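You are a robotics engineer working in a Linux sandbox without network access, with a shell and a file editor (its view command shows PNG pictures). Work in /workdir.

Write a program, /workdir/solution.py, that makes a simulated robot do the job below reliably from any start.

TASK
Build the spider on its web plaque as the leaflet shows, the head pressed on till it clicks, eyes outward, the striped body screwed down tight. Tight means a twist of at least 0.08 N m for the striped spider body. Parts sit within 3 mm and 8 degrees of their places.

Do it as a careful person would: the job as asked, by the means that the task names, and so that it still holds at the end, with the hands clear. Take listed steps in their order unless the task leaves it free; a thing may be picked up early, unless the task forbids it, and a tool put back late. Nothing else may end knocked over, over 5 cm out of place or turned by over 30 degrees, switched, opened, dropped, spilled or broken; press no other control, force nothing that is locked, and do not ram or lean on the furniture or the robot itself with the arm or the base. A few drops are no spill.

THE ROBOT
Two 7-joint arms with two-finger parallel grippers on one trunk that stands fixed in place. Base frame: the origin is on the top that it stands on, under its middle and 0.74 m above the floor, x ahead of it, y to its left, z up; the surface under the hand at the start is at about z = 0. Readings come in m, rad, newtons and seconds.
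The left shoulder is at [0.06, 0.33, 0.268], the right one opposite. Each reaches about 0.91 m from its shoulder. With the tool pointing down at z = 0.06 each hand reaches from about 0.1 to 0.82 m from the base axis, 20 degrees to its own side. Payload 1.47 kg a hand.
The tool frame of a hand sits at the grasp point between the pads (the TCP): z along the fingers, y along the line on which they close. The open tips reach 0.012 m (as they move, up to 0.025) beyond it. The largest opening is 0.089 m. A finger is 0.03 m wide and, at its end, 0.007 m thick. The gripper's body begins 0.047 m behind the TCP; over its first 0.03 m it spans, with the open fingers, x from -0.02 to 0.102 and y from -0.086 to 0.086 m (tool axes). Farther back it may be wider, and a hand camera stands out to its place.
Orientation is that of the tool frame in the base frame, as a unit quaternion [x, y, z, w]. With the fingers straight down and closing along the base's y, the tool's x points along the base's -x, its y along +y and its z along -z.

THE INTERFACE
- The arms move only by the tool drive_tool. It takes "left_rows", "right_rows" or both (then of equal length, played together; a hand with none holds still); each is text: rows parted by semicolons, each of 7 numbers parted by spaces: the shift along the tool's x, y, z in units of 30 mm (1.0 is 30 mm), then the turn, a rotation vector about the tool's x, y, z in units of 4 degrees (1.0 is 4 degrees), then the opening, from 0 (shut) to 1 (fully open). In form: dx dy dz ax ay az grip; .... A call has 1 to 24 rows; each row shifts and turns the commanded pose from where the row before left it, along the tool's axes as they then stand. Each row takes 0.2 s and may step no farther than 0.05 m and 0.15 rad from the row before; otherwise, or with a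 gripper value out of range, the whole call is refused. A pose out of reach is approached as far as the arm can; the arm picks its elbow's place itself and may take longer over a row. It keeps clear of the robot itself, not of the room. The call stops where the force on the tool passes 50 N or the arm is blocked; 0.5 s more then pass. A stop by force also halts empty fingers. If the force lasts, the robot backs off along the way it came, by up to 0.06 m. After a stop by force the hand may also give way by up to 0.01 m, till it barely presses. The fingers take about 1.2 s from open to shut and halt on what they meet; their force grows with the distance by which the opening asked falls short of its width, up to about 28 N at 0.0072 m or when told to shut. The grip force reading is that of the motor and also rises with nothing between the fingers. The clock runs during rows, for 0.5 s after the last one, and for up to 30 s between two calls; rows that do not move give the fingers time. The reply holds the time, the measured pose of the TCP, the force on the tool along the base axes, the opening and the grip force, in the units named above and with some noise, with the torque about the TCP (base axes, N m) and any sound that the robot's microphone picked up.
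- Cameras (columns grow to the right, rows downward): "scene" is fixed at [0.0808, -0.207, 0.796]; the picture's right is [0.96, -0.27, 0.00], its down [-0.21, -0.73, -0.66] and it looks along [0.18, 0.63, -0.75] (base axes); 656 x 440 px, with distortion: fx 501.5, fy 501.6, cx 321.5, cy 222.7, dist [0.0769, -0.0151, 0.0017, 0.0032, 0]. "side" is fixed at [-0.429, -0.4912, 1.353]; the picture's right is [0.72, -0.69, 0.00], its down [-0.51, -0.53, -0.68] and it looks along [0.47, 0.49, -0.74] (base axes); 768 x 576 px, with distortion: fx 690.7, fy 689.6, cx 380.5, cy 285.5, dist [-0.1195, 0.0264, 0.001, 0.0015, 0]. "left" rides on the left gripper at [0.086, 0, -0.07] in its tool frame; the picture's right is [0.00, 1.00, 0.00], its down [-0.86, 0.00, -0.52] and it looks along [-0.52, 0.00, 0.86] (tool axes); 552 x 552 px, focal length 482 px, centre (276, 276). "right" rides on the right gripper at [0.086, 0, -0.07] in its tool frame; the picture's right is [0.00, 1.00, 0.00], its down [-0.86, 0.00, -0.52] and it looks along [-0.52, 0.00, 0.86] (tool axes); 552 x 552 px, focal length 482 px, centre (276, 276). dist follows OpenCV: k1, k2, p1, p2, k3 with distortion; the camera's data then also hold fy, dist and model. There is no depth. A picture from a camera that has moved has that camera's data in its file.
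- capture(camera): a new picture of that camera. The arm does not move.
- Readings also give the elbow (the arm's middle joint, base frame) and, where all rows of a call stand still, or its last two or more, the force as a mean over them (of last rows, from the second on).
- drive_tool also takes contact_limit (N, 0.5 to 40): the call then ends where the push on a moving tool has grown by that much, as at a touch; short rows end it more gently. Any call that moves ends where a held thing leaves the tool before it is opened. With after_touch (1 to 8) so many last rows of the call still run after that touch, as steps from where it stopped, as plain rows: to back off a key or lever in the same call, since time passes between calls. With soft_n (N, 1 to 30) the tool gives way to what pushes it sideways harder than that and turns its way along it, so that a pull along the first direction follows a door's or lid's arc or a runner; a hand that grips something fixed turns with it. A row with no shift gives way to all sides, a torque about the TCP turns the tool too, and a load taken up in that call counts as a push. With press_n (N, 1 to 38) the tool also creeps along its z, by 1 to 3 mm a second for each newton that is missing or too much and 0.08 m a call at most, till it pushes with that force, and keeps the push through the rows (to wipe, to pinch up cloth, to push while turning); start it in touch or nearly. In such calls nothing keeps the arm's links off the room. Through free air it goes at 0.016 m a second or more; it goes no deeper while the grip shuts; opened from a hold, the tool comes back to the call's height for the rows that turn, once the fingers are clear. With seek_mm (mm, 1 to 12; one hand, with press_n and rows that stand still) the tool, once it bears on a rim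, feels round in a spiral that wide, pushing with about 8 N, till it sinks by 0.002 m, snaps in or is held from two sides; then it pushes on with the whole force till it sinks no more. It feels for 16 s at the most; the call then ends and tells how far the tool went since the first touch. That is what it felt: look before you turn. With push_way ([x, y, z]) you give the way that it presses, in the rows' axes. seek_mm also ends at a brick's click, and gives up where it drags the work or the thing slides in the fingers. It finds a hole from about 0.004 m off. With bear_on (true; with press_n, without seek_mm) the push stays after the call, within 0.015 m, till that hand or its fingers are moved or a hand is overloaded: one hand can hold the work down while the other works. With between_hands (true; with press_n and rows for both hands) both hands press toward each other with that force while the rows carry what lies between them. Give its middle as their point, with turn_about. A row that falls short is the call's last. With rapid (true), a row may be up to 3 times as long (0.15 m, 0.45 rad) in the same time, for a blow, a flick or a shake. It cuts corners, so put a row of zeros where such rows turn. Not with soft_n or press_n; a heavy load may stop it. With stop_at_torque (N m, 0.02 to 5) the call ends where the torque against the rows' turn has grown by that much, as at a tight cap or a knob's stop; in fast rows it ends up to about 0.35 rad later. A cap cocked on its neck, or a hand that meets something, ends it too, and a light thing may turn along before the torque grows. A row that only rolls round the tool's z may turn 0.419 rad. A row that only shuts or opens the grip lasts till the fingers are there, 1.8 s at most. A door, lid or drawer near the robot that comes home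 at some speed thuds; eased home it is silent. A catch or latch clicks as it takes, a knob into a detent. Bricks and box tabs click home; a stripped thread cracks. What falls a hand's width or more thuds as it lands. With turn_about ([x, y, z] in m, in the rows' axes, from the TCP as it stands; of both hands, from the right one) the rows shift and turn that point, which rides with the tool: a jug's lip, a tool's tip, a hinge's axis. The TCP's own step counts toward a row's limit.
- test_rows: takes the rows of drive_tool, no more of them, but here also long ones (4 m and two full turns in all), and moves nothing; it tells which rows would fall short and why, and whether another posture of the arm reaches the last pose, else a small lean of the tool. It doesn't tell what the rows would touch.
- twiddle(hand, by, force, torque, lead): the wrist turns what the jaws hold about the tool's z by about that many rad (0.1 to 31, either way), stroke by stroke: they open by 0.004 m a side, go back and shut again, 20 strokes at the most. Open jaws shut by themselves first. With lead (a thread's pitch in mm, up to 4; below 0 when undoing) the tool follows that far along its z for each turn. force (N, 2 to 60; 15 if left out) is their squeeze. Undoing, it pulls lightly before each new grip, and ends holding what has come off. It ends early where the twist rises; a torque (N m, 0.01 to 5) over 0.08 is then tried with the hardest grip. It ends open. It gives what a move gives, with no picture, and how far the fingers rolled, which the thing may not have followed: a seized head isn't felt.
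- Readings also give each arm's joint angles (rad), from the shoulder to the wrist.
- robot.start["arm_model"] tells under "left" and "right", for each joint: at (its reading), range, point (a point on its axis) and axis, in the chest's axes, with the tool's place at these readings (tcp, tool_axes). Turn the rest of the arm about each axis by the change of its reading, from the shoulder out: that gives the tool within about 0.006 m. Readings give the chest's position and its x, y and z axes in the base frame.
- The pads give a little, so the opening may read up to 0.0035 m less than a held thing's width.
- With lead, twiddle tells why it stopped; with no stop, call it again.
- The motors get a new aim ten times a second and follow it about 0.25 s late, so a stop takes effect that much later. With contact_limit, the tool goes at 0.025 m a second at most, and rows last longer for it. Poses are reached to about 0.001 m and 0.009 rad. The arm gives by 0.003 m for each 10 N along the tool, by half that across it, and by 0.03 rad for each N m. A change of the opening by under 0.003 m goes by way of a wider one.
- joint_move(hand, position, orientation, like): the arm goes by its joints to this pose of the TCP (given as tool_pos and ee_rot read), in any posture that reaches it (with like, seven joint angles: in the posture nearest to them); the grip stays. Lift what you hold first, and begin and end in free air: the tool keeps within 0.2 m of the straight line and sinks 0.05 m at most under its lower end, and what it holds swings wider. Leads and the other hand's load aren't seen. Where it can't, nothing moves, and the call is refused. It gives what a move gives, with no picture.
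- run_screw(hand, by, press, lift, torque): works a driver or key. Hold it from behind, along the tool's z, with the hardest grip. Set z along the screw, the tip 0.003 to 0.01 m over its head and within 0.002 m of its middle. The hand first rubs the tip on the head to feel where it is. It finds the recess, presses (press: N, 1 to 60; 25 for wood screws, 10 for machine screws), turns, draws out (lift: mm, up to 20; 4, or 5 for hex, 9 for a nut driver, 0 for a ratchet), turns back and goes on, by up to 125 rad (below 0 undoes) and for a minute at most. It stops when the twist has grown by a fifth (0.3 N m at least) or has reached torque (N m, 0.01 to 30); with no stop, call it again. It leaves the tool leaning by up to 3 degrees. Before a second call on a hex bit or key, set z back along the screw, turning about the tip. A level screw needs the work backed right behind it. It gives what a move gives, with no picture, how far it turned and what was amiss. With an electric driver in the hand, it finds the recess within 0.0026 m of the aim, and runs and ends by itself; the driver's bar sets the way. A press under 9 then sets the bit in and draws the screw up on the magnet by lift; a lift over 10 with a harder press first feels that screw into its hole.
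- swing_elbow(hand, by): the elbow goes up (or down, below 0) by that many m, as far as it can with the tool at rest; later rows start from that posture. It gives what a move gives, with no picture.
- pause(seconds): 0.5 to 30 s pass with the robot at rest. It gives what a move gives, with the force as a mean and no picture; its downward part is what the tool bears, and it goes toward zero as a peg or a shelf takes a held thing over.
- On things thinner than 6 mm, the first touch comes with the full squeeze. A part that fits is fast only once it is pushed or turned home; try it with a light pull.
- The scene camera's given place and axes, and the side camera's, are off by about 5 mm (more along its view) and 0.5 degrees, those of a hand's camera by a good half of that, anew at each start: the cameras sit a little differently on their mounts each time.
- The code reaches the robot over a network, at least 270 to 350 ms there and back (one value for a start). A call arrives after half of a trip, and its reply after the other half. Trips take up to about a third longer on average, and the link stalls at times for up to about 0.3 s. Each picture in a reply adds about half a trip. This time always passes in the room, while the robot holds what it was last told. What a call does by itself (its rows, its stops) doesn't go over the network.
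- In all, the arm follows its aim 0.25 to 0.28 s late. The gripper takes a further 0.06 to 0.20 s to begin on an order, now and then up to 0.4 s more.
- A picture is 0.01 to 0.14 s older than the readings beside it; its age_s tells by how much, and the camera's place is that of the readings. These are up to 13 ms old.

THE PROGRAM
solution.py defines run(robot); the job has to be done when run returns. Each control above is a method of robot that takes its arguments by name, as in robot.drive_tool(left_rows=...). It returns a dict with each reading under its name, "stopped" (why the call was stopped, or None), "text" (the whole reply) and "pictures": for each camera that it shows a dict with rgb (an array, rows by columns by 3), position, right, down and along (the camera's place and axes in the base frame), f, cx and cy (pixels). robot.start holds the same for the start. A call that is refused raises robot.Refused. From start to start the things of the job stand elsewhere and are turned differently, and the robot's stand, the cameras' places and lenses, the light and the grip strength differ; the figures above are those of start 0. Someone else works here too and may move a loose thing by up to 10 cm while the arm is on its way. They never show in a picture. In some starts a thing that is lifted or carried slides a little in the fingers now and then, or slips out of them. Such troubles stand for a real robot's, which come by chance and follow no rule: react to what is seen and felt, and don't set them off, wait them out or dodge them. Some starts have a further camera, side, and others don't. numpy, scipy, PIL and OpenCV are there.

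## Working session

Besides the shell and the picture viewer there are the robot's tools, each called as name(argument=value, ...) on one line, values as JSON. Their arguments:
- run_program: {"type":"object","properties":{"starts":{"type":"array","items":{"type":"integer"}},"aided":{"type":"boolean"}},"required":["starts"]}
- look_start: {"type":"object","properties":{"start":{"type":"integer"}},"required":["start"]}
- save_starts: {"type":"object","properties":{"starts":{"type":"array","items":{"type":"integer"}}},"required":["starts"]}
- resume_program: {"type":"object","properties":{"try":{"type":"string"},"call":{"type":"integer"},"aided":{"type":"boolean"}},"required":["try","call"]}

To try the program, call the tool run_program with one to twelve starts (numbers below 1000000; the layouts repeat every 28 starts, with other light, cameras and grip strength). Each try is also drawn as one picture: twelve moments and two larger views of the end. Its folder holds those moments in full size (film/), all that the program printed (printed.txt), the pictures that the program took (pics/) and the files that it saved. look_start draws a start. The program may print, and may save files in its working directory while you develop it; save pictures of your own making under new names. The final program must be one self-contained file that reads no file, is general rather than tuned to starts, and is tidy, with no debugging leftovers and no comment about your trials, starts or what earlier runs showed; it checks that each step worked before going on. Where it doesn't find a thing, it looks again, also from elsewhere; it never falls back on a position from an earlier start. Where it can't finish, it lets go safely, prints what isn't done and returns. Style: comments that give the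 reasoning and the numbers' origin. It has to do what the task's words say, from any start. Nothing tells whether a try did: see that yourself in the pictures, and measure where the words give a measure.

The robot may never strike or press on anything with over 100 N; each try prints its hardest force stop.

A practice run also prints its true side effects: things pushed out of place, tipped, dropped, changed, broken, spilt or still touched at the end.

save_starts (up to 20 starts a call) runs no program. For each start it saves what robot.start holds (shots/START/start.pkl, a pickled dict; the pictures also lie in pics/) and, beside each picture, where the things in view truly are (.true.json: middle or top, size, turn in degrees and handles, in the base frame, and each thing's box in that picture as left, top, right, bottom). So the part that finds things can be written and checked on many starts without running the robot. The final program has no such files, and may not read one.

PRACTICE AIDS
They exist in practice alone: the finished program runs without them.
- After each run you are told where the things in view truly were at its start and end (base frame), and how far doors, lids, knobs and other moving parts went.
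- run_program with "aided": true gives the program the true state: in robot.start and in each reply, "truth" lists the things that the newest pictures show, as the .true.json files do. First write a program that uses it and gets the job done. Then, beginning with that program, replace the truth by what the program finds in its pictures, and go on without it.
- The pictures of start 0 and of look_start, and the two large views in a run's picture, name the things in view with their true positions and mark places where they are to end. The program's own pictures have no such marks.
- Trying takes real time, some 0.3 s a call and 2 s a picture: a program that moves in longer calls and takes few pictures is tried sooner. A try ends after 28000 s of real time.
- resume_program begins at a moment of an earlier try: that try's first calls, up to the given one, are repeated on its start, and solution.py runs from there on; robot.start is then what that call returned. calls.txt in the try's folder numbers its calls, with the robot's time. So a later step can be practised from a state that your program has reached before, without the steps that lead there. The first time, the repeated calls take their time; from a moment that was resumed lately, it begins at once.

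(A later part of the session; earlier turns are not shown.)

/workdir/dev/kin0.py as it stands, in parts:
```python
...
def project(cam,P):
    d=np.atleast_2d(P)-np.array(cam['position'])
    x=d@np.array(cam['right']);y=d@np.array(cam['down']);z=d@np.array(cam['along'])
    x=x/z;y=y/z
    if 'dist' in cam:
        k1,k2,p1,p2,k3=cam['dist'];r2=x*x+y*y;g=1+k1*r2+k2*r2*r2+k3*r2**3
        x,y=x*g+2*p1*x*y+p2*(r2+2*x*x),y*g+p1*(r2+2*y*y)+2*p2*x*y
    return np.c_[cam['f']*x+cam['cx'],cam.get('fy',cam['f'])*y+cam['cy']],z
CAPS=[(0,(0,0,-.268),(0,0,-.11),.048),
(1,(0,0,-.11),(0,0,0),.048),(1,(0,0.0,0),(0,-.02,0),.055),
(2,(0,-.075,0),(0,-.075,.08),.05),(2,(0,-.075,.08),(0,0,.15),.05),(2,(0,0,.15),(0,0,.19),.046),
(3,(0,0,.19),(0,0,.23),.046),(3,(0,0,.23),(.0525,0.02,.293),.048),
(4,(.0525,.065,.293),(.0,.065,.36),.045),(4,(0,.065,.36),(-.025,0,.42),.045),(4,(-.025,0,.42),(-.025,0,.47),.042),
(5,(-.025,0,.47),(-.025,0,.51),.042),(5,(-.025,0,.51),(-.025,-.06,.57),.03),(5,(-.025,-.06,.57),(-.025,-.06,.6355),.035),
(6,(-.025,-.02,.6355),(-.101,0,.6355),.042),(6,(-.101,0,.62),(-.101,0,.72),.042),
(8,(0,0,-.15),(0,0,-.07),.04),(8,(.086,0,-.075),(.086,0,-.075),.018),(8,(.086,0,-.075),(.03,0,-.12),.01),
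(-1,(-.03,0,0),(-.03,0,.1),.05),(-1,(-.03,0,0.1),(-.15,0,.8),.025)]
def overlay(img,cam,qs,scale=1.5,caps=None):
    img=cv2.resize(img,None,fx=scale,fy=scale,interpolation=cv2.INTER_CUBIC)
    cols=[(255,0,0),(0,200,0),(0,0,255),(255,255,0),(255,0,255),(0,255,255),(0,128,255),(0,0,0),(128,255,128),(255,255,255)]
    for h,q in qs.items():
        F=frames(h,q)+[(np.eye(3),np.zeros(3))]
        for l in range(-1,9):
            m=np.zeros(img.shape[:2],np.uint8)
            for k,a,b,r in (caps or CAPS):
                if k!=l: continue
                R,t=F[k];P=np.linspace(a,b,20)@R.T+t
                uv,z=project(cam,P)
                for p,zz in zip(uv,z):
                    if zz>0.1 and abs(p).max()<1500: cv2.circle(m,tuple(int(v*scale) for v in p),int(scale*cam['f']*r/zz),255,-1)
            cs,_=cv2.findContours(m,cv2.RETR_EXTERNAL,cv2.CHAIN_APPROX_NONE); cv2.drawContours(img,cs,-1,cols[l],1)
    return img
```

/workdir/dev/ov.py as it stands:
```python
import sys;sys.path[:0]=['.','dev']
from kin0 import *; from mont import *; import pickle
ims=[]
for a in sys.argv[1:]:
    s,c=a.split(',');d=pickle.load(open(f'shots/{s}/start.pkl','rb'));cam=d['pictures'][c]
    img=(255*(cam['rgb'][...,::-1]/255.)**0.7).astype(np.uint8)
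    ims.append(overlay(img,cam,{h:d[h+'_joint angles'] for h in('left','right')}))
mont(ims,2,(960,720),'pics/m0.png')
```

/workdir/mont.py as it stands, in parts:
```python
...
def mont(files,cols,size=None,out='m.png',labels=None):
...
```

run_program(starts=[0])

```text
start 0: the program ran to its end; ended at 91 s after 67 calls; force stops 0; side effects: none; picture: runs/006_start0/film.png
truly, at the start (base frame, m): web plaque middle [0.353, 0.33, 0.02], turned -86.0 degrees; long spider leg middle [0.482, 0.324, 0.021], turned -105.0 degrees; long spider leg middle [0.386, 0.577, 0.021], turned 167.0 degrees; long spider leg middle [0.295, 0.582, 0.021], turned -111.0 degrees; short spider leg middle [0.356, 0.052, 0.019], turned 77.0 degrees; short spider leg middle [0.216, 0.235, 0.019], turned 92.0 degrees; short spider leg middle [0.174, 0.352, 0.019], turned -37.0 degrees; short spider leg middle [0.363, 0.158, 0.023], turned 113.0 degrees; spider head middle [0.458, 0.562, 0.014], turned -79.0 degrees; striped spider body middle [0.459, 0.098, 0.021], turned 93.0 degrees; long leg holder middle [0.29, 0.484, 0.007], turned 90.0 degrees; spider leaflet middle [0.621, 0.343, 0.133], turned -90.0 degrees; flat skeleton foot middle [0.41, -0.07, 0.006], turned -93.0 degrees; shin bone middle [0.33, -0.07, 0.006], turned -76.0 degrees; short leg holder middle [0.32, 0.165, 0.007], turned -90.0 degrees; upper arm bone middle [0.41, -0.125, 0.006], turned -97.0 degrees
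truly, at the end (base frame, m): web plaque middle [0.353, 0.33, 0.02], turned -86.0 degrees; long spider leg middle [0.482, 0.324, 0.021], turned -105.0 degrees; long spider leg middle [0.386, 0.577, 0.021], turned 167.0 degrees; long spider leg middle [0.131, 0.432, 0.021], turned 14.0 degrees; short spider leg middle [0.356, 0.052, 0.019], turned 77.0 degrees; short spider leg middle [0.216, 0.235, 0.019], turned 92.0 degrees; short spider leg middle [0.174, 0.352, 0.019], turned -37.0 degrees; short spider leg middle [0.363, 0.158, 0.023], turned 113.0 degrees; spider head middle [0.458, 0.562, 0.014], turned -79.0 degrees; striped spider body middle [0.459, 0.098, 0.021], turned 93.0 degrees; short leg holder middle [0.32, 0.165, 0.007], turned -90.0 degrees; long leg holder middle [0.29, 0.484, 0.007], turned 90.0 degrees; spider leaflet middle [0.621, 0.343, 0.133], turned -90.0 degrees; shin bone middle [0.33, -0.07, 0.006], turned -76.0 degrees; forearm bone middle [0.245, -0.07, 0.006], turned -77.0 degrees; thigh bone middle [0.245, -0.125, 0.006], turned -103.0 degrees
0.682, 1.211, 2.759, 0.871, 0.883, 1.026]
0 0.5 [ 2.1  0.  -0.2] [0.16 0.   0.08] [-1.018, -0.681, 1.211, 2.759, 0.869, 0.881, 1.023]
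0 -0.5 [ 1.1 -0.4 -0.1] [0.16 0.   0.08] [-1.014, -0.682, 1.211, 2.759, 0.871, 0.883, 1.026]
0 -0.5 [ 1.  -0.4  1. ] [0.16 0.   0.08] [-1.018, -0.679, 1.216, 2.759, 0.873, 0.878, 1.025]
0 -0.5 [ 1.  -0.4  0.9] [0.16 0.   0.08] [-1.018, -0.679, 1.216, 2.759, 0.873, 0.878, 1.025]
0 -0.5 [ 0.1 -0.8  0. ] [0.16 0.   0.08] [-1.011, -0.684, 1.211, 2.759, 0.873, 0.883, 1.028]
0 2 [ 2.1 -0.1  0.2] [0.16 0.   0.08] [-1.018, -0.679, 1.211, 2.759, 0.869, 0.88, 1.025]
0 -2 [ 0.7 -0.7  0.4] [0.16 0.   0.08] [-1.012, -0.681, 1.211, 2.759, 0.871, 0.881, 1.028]
1 0.5 [-0.5 -0.   0.1] [0.16 0.   0.08] [-1.014, -0.681, 1.215, 2.758, 0.871, 0.881, 1.031]
1 0.5 [0.5 0.2 0.1] [0.16 0.   0.08] [-1.018, -0.677, 1.215, 2.758, 0.869, 0.88, 1.028]
1 0.5 [0.2 1.3 0.2] [0.16 0.   0.08] [-1.021, -0.675, 1.218, 2.754, 0.867, 0.878, 1.03]
1 0.5 [-0.2  2.   1.4] [0.16 0.   0.08] [-1.028, -0.668, 1.227, 2.751, 0.869, 0.873, 1.031]
1 -0.5 [-0.7  0.9  0.4] [0.16 0.   0.08] [-1.018, -0.677, 1.218, 2.754, 0.869, 0.878, 1.033]
1 -0.5 [-0.8  1.1 -0.8] [0.16 0.   0.08] [-1.014, -0.679, 1.215, 2.754, 0.867, 0.883, 1.033]
1 -0.5 [-0.8  1.   0.4] [0.16 0.   0.08] [-1.018, -0.675, 1.22, 2.754, 0.869, 0.878, 1.033]
1 -0.5 [-0.4  0.1  0.3] [0.16 0.   0.08] [-1.012, -0.677, 1.215, 2.758, 0.869, 0.88, 1.031]
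1 2 [-0.1  2.2  0.4] [0.16 0.   0.16] [-1.025, -0.67, 1.222, 2.751, 0.866, 0.874, 1.031]
1 -2 [-0.4  0.2  0.5] [0.16 0.   0.08] [-1.012, -0.677, 1.215, 2.758, 0.869, 0.878, 1.031]
2 0.5 [-0.5  0.3  0.5] [0.16 0.   0.08] [-1.012, -0.677, 1.215, 2.758, 0.869, 0.878, 1.031]
2 0.5 [-0.5  0.2  0.5] [0.16 0.   0.08] [-1.012, -0.677, 1.215, 2.758, 0.869, 0.878, 1.031]
2 0.5 [0.5 0.4 1.4] [0.16 0.   0.08] [-1.019, -0.672, 1.22, 2.758, 0.869, 0.873, 1.03]
2 0.5 [0.6 0.4 1.3] [0.16 0.   0.08] [-1.019, -0.672, 1.22, 2.758, 0.869, 0.873, 1.03]
2 -0.5 [0.5 0.4 0.6] [0.16 0.   0.08] [-1.016, -0.675, 1.215, 2.758, 0.867, 0.876, 1.03]
2 -0.5 [ 0.8 -0.5  0.6] [0.16 0.   0.08] [-1.012, -0.677, 1.211, 2.761, 0.869, 0.878, 1.03]
2 -0.5 [-0.2 -0.6  0.4] [0.16 0.   0.08] [-1.009, -0.677, 1.211, 2.759, 0.869, 0.878, 1.031]
2 -0.5 [-0.2 -0.8  0.5] [0.16 0.   0.08] [-1.009, -0.679, 1.211, 2.761, 0.869, 0.878, 1.031]
2 2 [ 0.6 -0.7  2.8] [0.16 0.   0.08] [-1.018, -0.67, 1.222, 2.761, 0.871, 0.867, 1.028]
2 -2 [ 0.6 -0.7  0.4] [0.16 0.   0.08] [-1.009, -0.677, 1.21, 2.761, 0.867, 0.878, 1.031]
```

```bash
cd /workdir; cut -c1-250 runs/006_start0/printed.txt | head -48; cat > dev/ov2.py <<'E'
import sys;sys.path[:0]=['.','dev']
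from kin0 import *; from mont import *; import pickle
log=pickle.load(open('runs/006_start0/log.pkl','rb'))
ims=[]
for c,r,cam in log:
    img=(255*(cam['rgb'][...,::-1]/255.)**0.6).astype(np.uint8).copy()
    img=cv2.resize(img,None,fx=2,fy=2,interpolation=cv2.INTER_CUBIC)
    p=np.array(r['left_tool_pos']);R=Rot.from_quat(r['left_ee_rot'])
    # grid in the plane through the tool axis that faces the camera
    k=0 if abs(R.as_matrix()[0,0])>.7 else 1
    for u in np.arange(-.1,.121,.02):
        for z in np.arange(-.3,.021,.02):
            v=np.zeros(3);v[k]=u;v[2]=z
            uv,_=project(cam,p+R.apply(v)); cv2.circle(img,tuple(int(x*2+.5) for x in uv[0]),3 if abs(u)>1e-6 and abs(z*10-round(z*10))>1e-6 else 5,(0,0,255) if u>1e-6 else (0,255,0),-1)
    ims.append(cv2.rotate(img,cv2.ROTATE_180)[:,200:900])
mont(ims[:8],4,(490,773),'pics/m0.png')
E
python3 dev/ov2.py
```

```text
go right t=2.1 [ 0.35 -0.2   0.33] err [-0.2 -1.5 -1. ] F [0.3, -0.5, 0.3] T [-0.02, 0.0, 0.0] gap 0.0888 0.0 q [0.597, -0.559, -0.134, 2.257, -0.07, 1.438, -2.649] None []
jm left t=3.8 [0.36 0.3  0.2 ] err [-0.6 -0.3 -0.3] F [1.4, 0.1, 0.8] T [-0.05, -0.01, -0.02] gap 0.0886 0.0 q [-0.852, -0.848, 0.817, 2.597, 0.607, 1.265, 2.7] None []
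time: 3.8
left_tool_pos: [0.3594, 0.2997, 0.1997]
left_ee_rot: [-0.001, 1.0, 0.002, -0.001]
left_force: [1.4, 0.1, 0.8]
left_ft_torque: [-0.05, -0.01, -0.02]
left_finger_gap: 0.0886
left_finger_force: 0.0
left_joint angles: [-0.852, -0.848, 0.817, 2.597, 0.607, 1.265, 2.7]
left_elbow: [-0.0391, 0.1601, 0.4865]
right_tool_pos: [0.3497, -0.2017, 0.3287]
right_ee_rot: [0.0, 1.0, 0.0, 0.0]
right_force: [0.0, -0.5, 0.4]
right_ft_torque: [0.02, 0.0, -0.01]
right_finger_gap: 0.0888
right_finger_force: 0.1
right_joint angles: [0.597, -0.559, -0.134, 2.257, -0.072, 1.44, -2.648]
right_elbow: [-0.0258, -0.3991, 0.5427]
chest position: [0.0001, -0.0001, 0.2682]
chest axes: [[1.0, 0.0, 0.0], [0.0, 1.0, 0.0], [0.0, 0.0, 1.0]]
jm right t=9.4 [0.36   0.0861 0.3222] err [ 0.3  0.3 -0.5] F [0.5, 0.2, 0.4] T [0.03, 0.02, 0.01] gap 0.0888 0.1 q [0.621, -0.264, 0.129, 2.334, 1.255, 0.723, 1.463] None []
jm left t=12.4 [0.36 0.3  0.2 ] err [-0.3 -0.2  0.5] F [0.4, 1.1, 0.9] T [-0.01, 0.03, 0.03] gap 0.0886 0.0 q [-0.852, -0.845, 0.813, 2.595, 0.606, 1.265, 2.698] None []
grip left t=14.5 [0.3597 0.2998 0.2004] err [0. 0. 0.] F [0.7, 0.2, 0.4] T [0.01, 0.02, 0.01] gap 0.0271 0.1 q [-0.852, -0.845, 0.813, 2.595, 0.606, 1.265, 2.698] None []
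jm left t=19.3 [0.36 0.3  0.2 ] err [ 0.1 -0.2  0.3] F [0.5, -0.5, 0.2] T [0.01, -0.01, -0.02] gap 0.0271 0.0 q [-0.826, -0.824, 0.796, 2.597, 0.585, 1.25, 1.141] None []
grip left t=20.5 [0.3601 0.2998 0.2004] err [0. 0. 0.] F [0.5, -0.2, -0.5] T [-0.01, 0.0, 0.01] gap 0.0271 0.0 q [-0.826, -0.826, 0.798, 2.597, 0.585, 1.25, 1.143] None []
jm left t=23.5 [0.36 0.3  0.2 ] err [ 0.1 -0.2  0.4] F [0.0, 0.3, -0.3] T [0.0, 0.03, 0.0] gap 0.0271 0.0 q [-0.826, -0.826, 0.798, 2.597, 0.585, 1.25, 1.143] None []
grip left t=25.6 [0.3601 0.2998 0.2003] err [0. 0. 0.] F [0.1, 0.7, -0.1] T [0.02, -0.02, 0.0] gap 0.0891 0.0 q [-0.826, -0.826, 0.798, 2.597, 0.585, 1.25, 1.143] None []
jm left t=28.6 [0.36 0.3  0.2 ] err [ 0.1 -0.2  0.3] F [-0.8, -0.6, 0.1] T [0.0, -0.02, -0.01] gap 0.0891 0.1 q [-0.826, -0.826, 0.798, 2.597, 0.585, 1.25, 1.143] None []
grip left t=30.6 [0.3601 0.2998 0.2002] err [0. 0. 0.] F [0.3, 0.3, -0.6] T [-0.02, 0.02, 0.01] gap 0.0129 0.1 q [-0.826, -0.824, 0.798, 2.599, 0.585, 1.25, 1.143] None []
jm left t=35.5 [0.36 0.3  0.2 ] err [ 0.3 -0.2  0.1] F [0.6, -0.1, 0.8] T [-0.01, 0.0, -0.03] gap 0.0129 0.1 q [-0.833, -0.831, 0.803, 2.599, 0.592, 1.251, -0.433] None []
grip left t=36.6 [0.3603 0.2998 0.2001] err [0. 0. 0.] F [0.2, -0.2, -0.3] T [0.01, 0.01, -0.01] gap 0.0129 0.1 q [-0.833, -0.831, 0.803, 2.599, 0.593, 1.251, -0.431] None []
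jm left t=41.4 [0.36 0.3  0.2 ] err [ 0.  -0.2  0.3] F [-0.4, 1.0, -0.2] T [0.04, 0.01, -0.03] gap 0.0129 0.1 q [-0.777, -0.792, 0.761, 2.604, 0.55, 1.223, -1.965] None []
grip left t=42.8 [0.36   0.2999 0.2003] err [0. 0. 0.] F [0.0, 0.2, 0.4] T [0.0, 0.01, 0.02] gap 0.0264 0.0 q [-0.778, -0.792, 0.761, 2.604, 0.55, 1.225, -1.963] None []
jm left t=45.8 [0.36 0.3  0.2 ] err [-0.1 -0.1  0.2] F [-0.8, -0.1, -0.3] T [0.0, -0.01, 0.02] gap 0.0264 0.0 q [-0.75, -0.775, 0.74, 2.606, 0.529, 1.211, -1.944] None []
grip left t=47.3 [0.36   0.2999 0.2002] err [0. 0. 0.] F [0.1, 0.3, -0.3] T [0.02, 0.04, 0.01] gap 0.0001 20.9 q [-0.75, -0.775, 0.74, 2.606, 0.529, 1.211, -1.944] None []
jm right t=51.2 [ 0.25   -0.105   0.4072] err [-0.5 -0.3  0.5] F [-0.8, -0.7, -0.2] T [-0.01, -0.02, -0.01] gap 0.0888 0.0 q [0.168, -1.1, -0.099, 2.759, 1.147, 1.414, 1.529] None []
jm left t=57.5 [0.36 0.3  0.08] err [ 0.2 -0.3  0.1] F [-0.1, 0.0, -0.7] T [0.01, -0.02, 0.01] gap 0.0001 20.8 q [-1.016, -0.682, 1.215, 2.756, 0.873, 0.883, 1.03] None []
0 0.5 [ 0.1 -0.7 -0.2] [0.16 0.   0.08] [-1.011, -0.684, 1.211, 2.759, 0.873, 0.885, 1.028]
0 0.5 [ 1.1 -0.5 -0.2] [0.16 0.   0.08] [-1.014, -0.682, 1.211, 2.759, 0.871, 0.883, 1.026]
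0 0.5 [ 1.  -0.6 -0.2] [0.16 0.   0.08] [-1.014, -0.682, 1.211, 2.759, 0.871, 0.883, 1.026]
0 0.5 [ 2.1  0.  -0.2] [0.16 0.   0.08] [-1.018, -0.681, 1.211, 2.759, 0.869, 0.881, 1.023]
0 -0.5 [ 1.1 -0.4 -0.1] [0.16 0.   0.08] [-1.014, -0.682, 1.211, 2.759, 0.871, 0.883, 1.026]
0 -0.5 [ 1.  -0.4  1. ] [0.16 0.   0.08] [-1.018, -0.679, 1.216, 2.759, 0.873, 0.878, 1.025]
0 -0.5 [ 1.  -0.4  0.9] [0.16 0.   0.08] [-1.018, -0.679, 1.216, 2.759, 0.873, 0.878, 1.025]
0 -0.5 [ 0.1 -0.8  0. ] [0.16 0.   0.08] [-1.011, -0.684, 1.211, 2.759, 0.873, 0.883, 1.028]
0 2 [ 2.1 -0.1  0.2] [0.16 0.   0.08] [-1.018, -0.679, 1.211, 2.759, 0.869, 0.88, 1.025]
0 -2 [ 0.7 -0.7  0.4] [0.16 0.   0.08] [-1.012, -0.681, 1.211, 2.759, 0.871, 0.881, 1.028]
```

View /workdir/pics/m0.png

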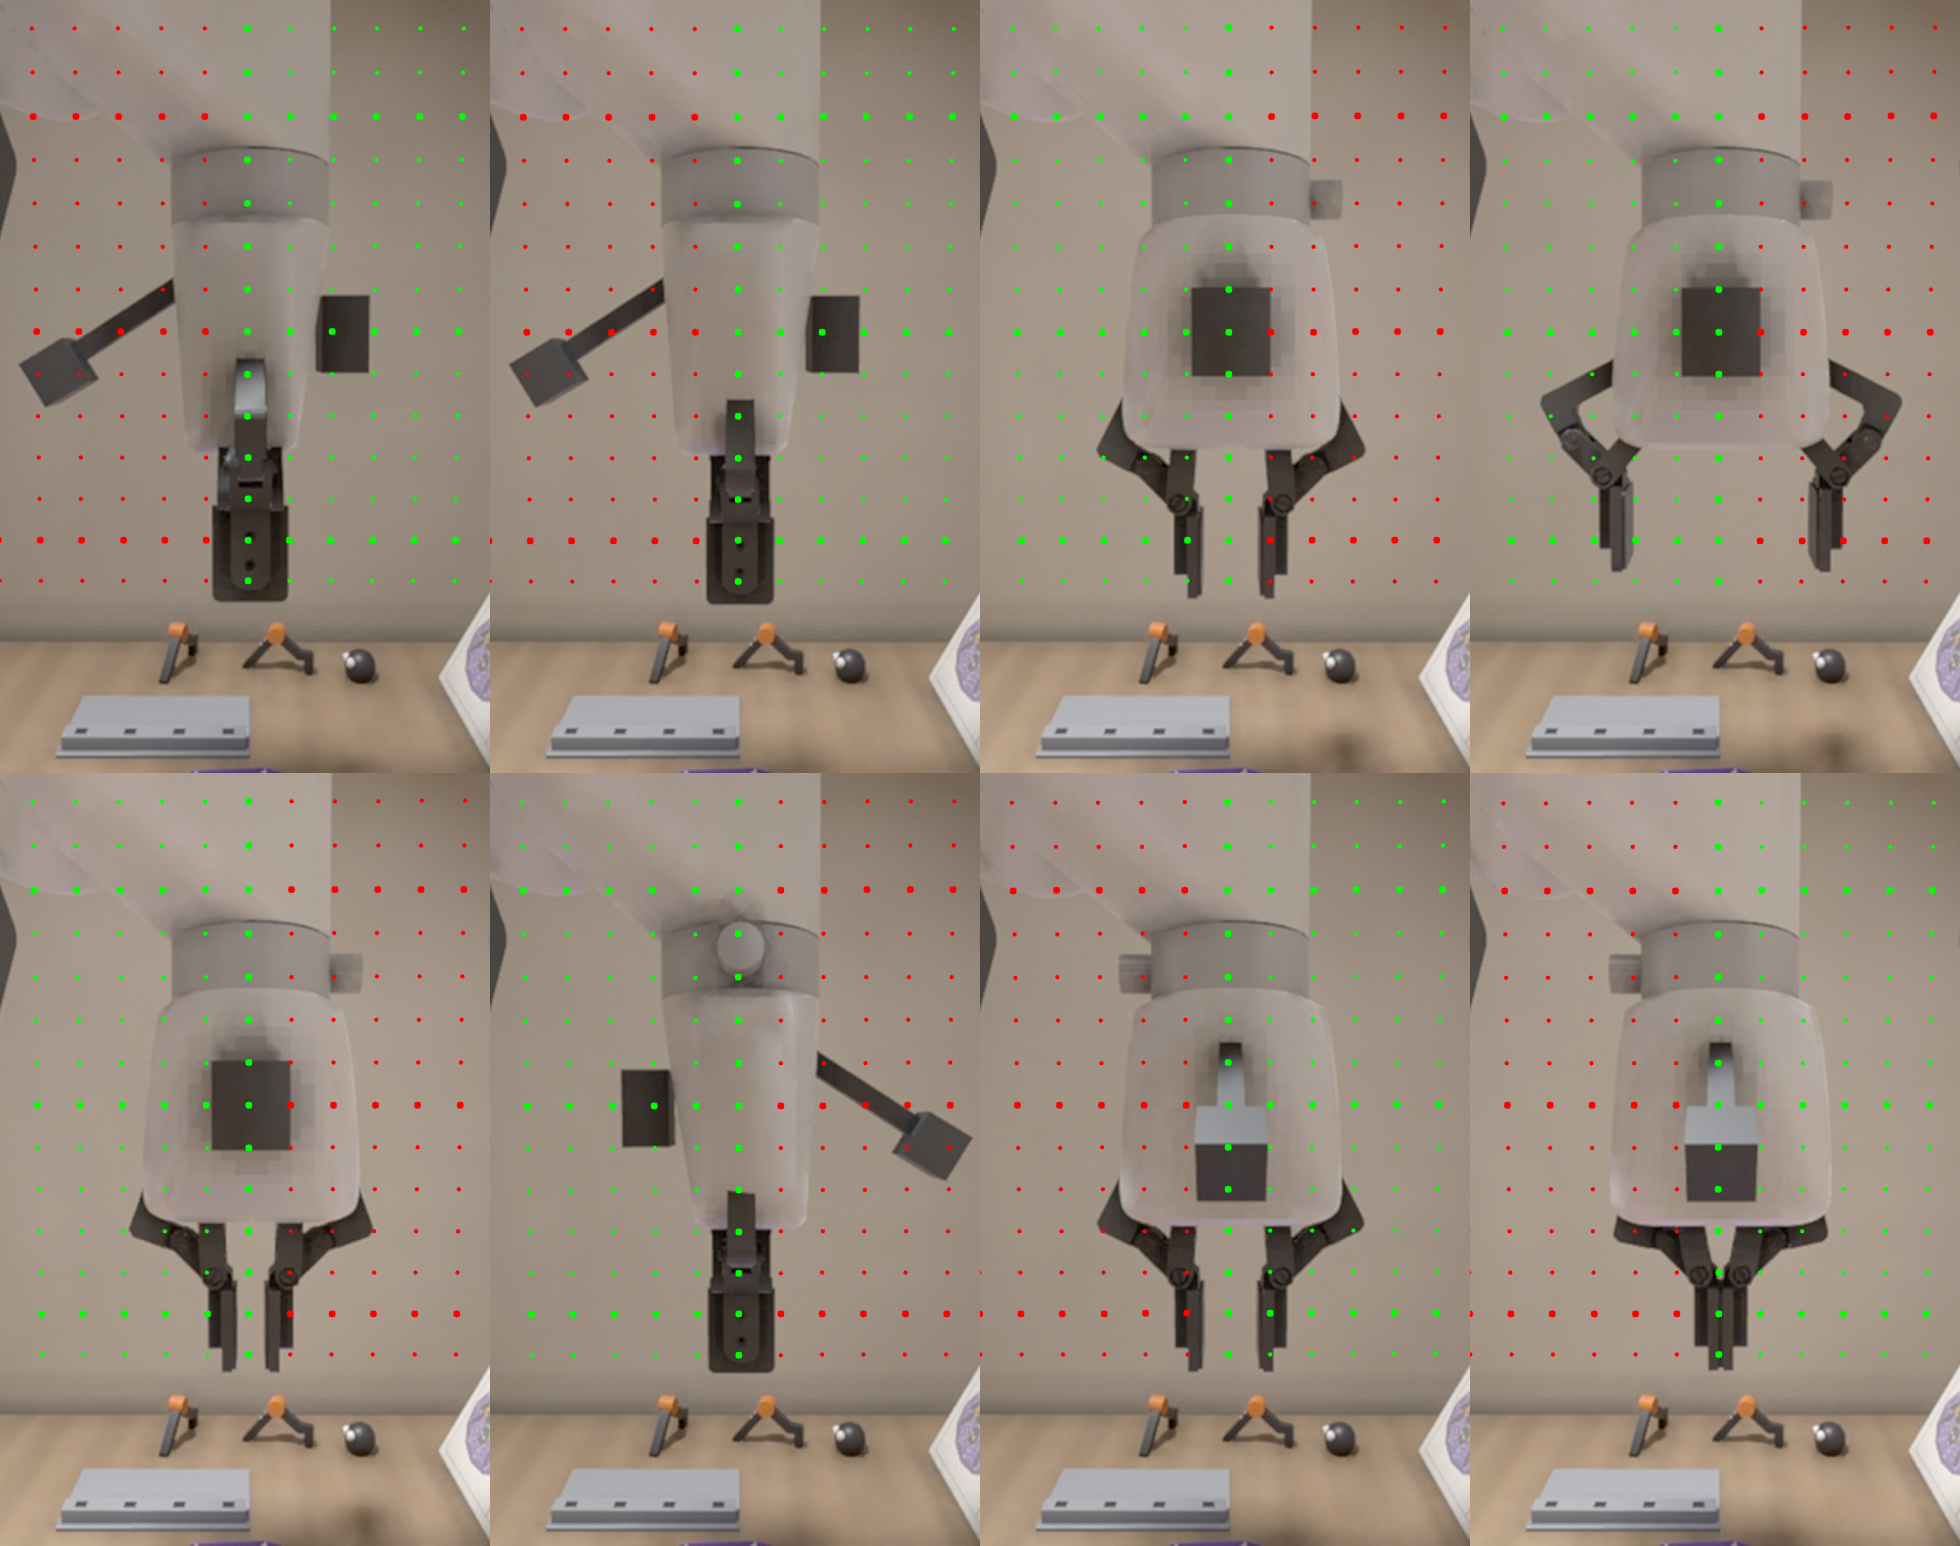

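```bash
cd /workdir
python3 - <<'E'
import re
s=open('dev/kin0.py').read()
a=s.index('CAPS=');b=s.index('def overlay')
s=s[:a]+'''CAPS=[(0,(0,0,-.268),(0,0,-.11),.048),
(1,(0,0,-.11),(0,0,0),.048),(1,(0,0.0,0),(0,-.06,0),.05),
(2,(0,-.09,0),(0,-.09,.10),.047),(2,(0,-.09,.10),(0,0,.13),.047),(2,(0,0,.13),(0,0,.19),.046),
(3,(0,0,.19),(0.01,0,.22),.046),(3,(0.01,0,.22),(.0525,0.0,.293),.046),(3,(.0525,0,.293),(.0525,0.06,.293),.046),
(4,(.0525,.092,.293),(-.005,.092,.40),.043),(4,(-.005,.092,.40),(-.025,0,.425),.043),(4,(-.025,0,.425),(-.025,0,.47),.042),
(5,(-.025,0,.47),(-.025,0,.51),.042),(5,(-.025,0.01,.51),(-.025,.07,.57),.03),(5,(-.025,.07,.57),(-.025,.07,.6355),.032),
(6,(-.025,.05,.6355),(-.025,0,.6355),.04),(6,(-.025,0,.6355),(-.101,0,.66),.042),(6,(-.101,0,.62),(-.101,0,.72),.04),
(8,(0,0,-.15),(0,0,-.07),.04),(8,(.089,0,-.08),(.089,0,-.08),.018),(8,(.086,0,-.08),(.03,0,-.12),.01),
(-1,(-.0,0,0.02),(-.0,0,.04),.05),(-1,(-.06,0,0.1),(.05,0,.1),.035),(-1,(-.0,0,0.1),(-.15,0,.7),.022),(-1,(-.15,0,0.7),(-.15,0,.9),.022)]
'''+s[b:]
s=s.replace("R,t=F[k];P=np.linspace(a,b,20)@R.T+t","R,t=F[k];P=(np.linspace(a,b,30)*[1,1 if h=='left' else -1,1])@R.T+t")
open('dev/kin0.py','w').write(s)
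E
python3 dev/ov.py 14,scene 25,scene 19,side 26,side
```

```text
(no output)
```

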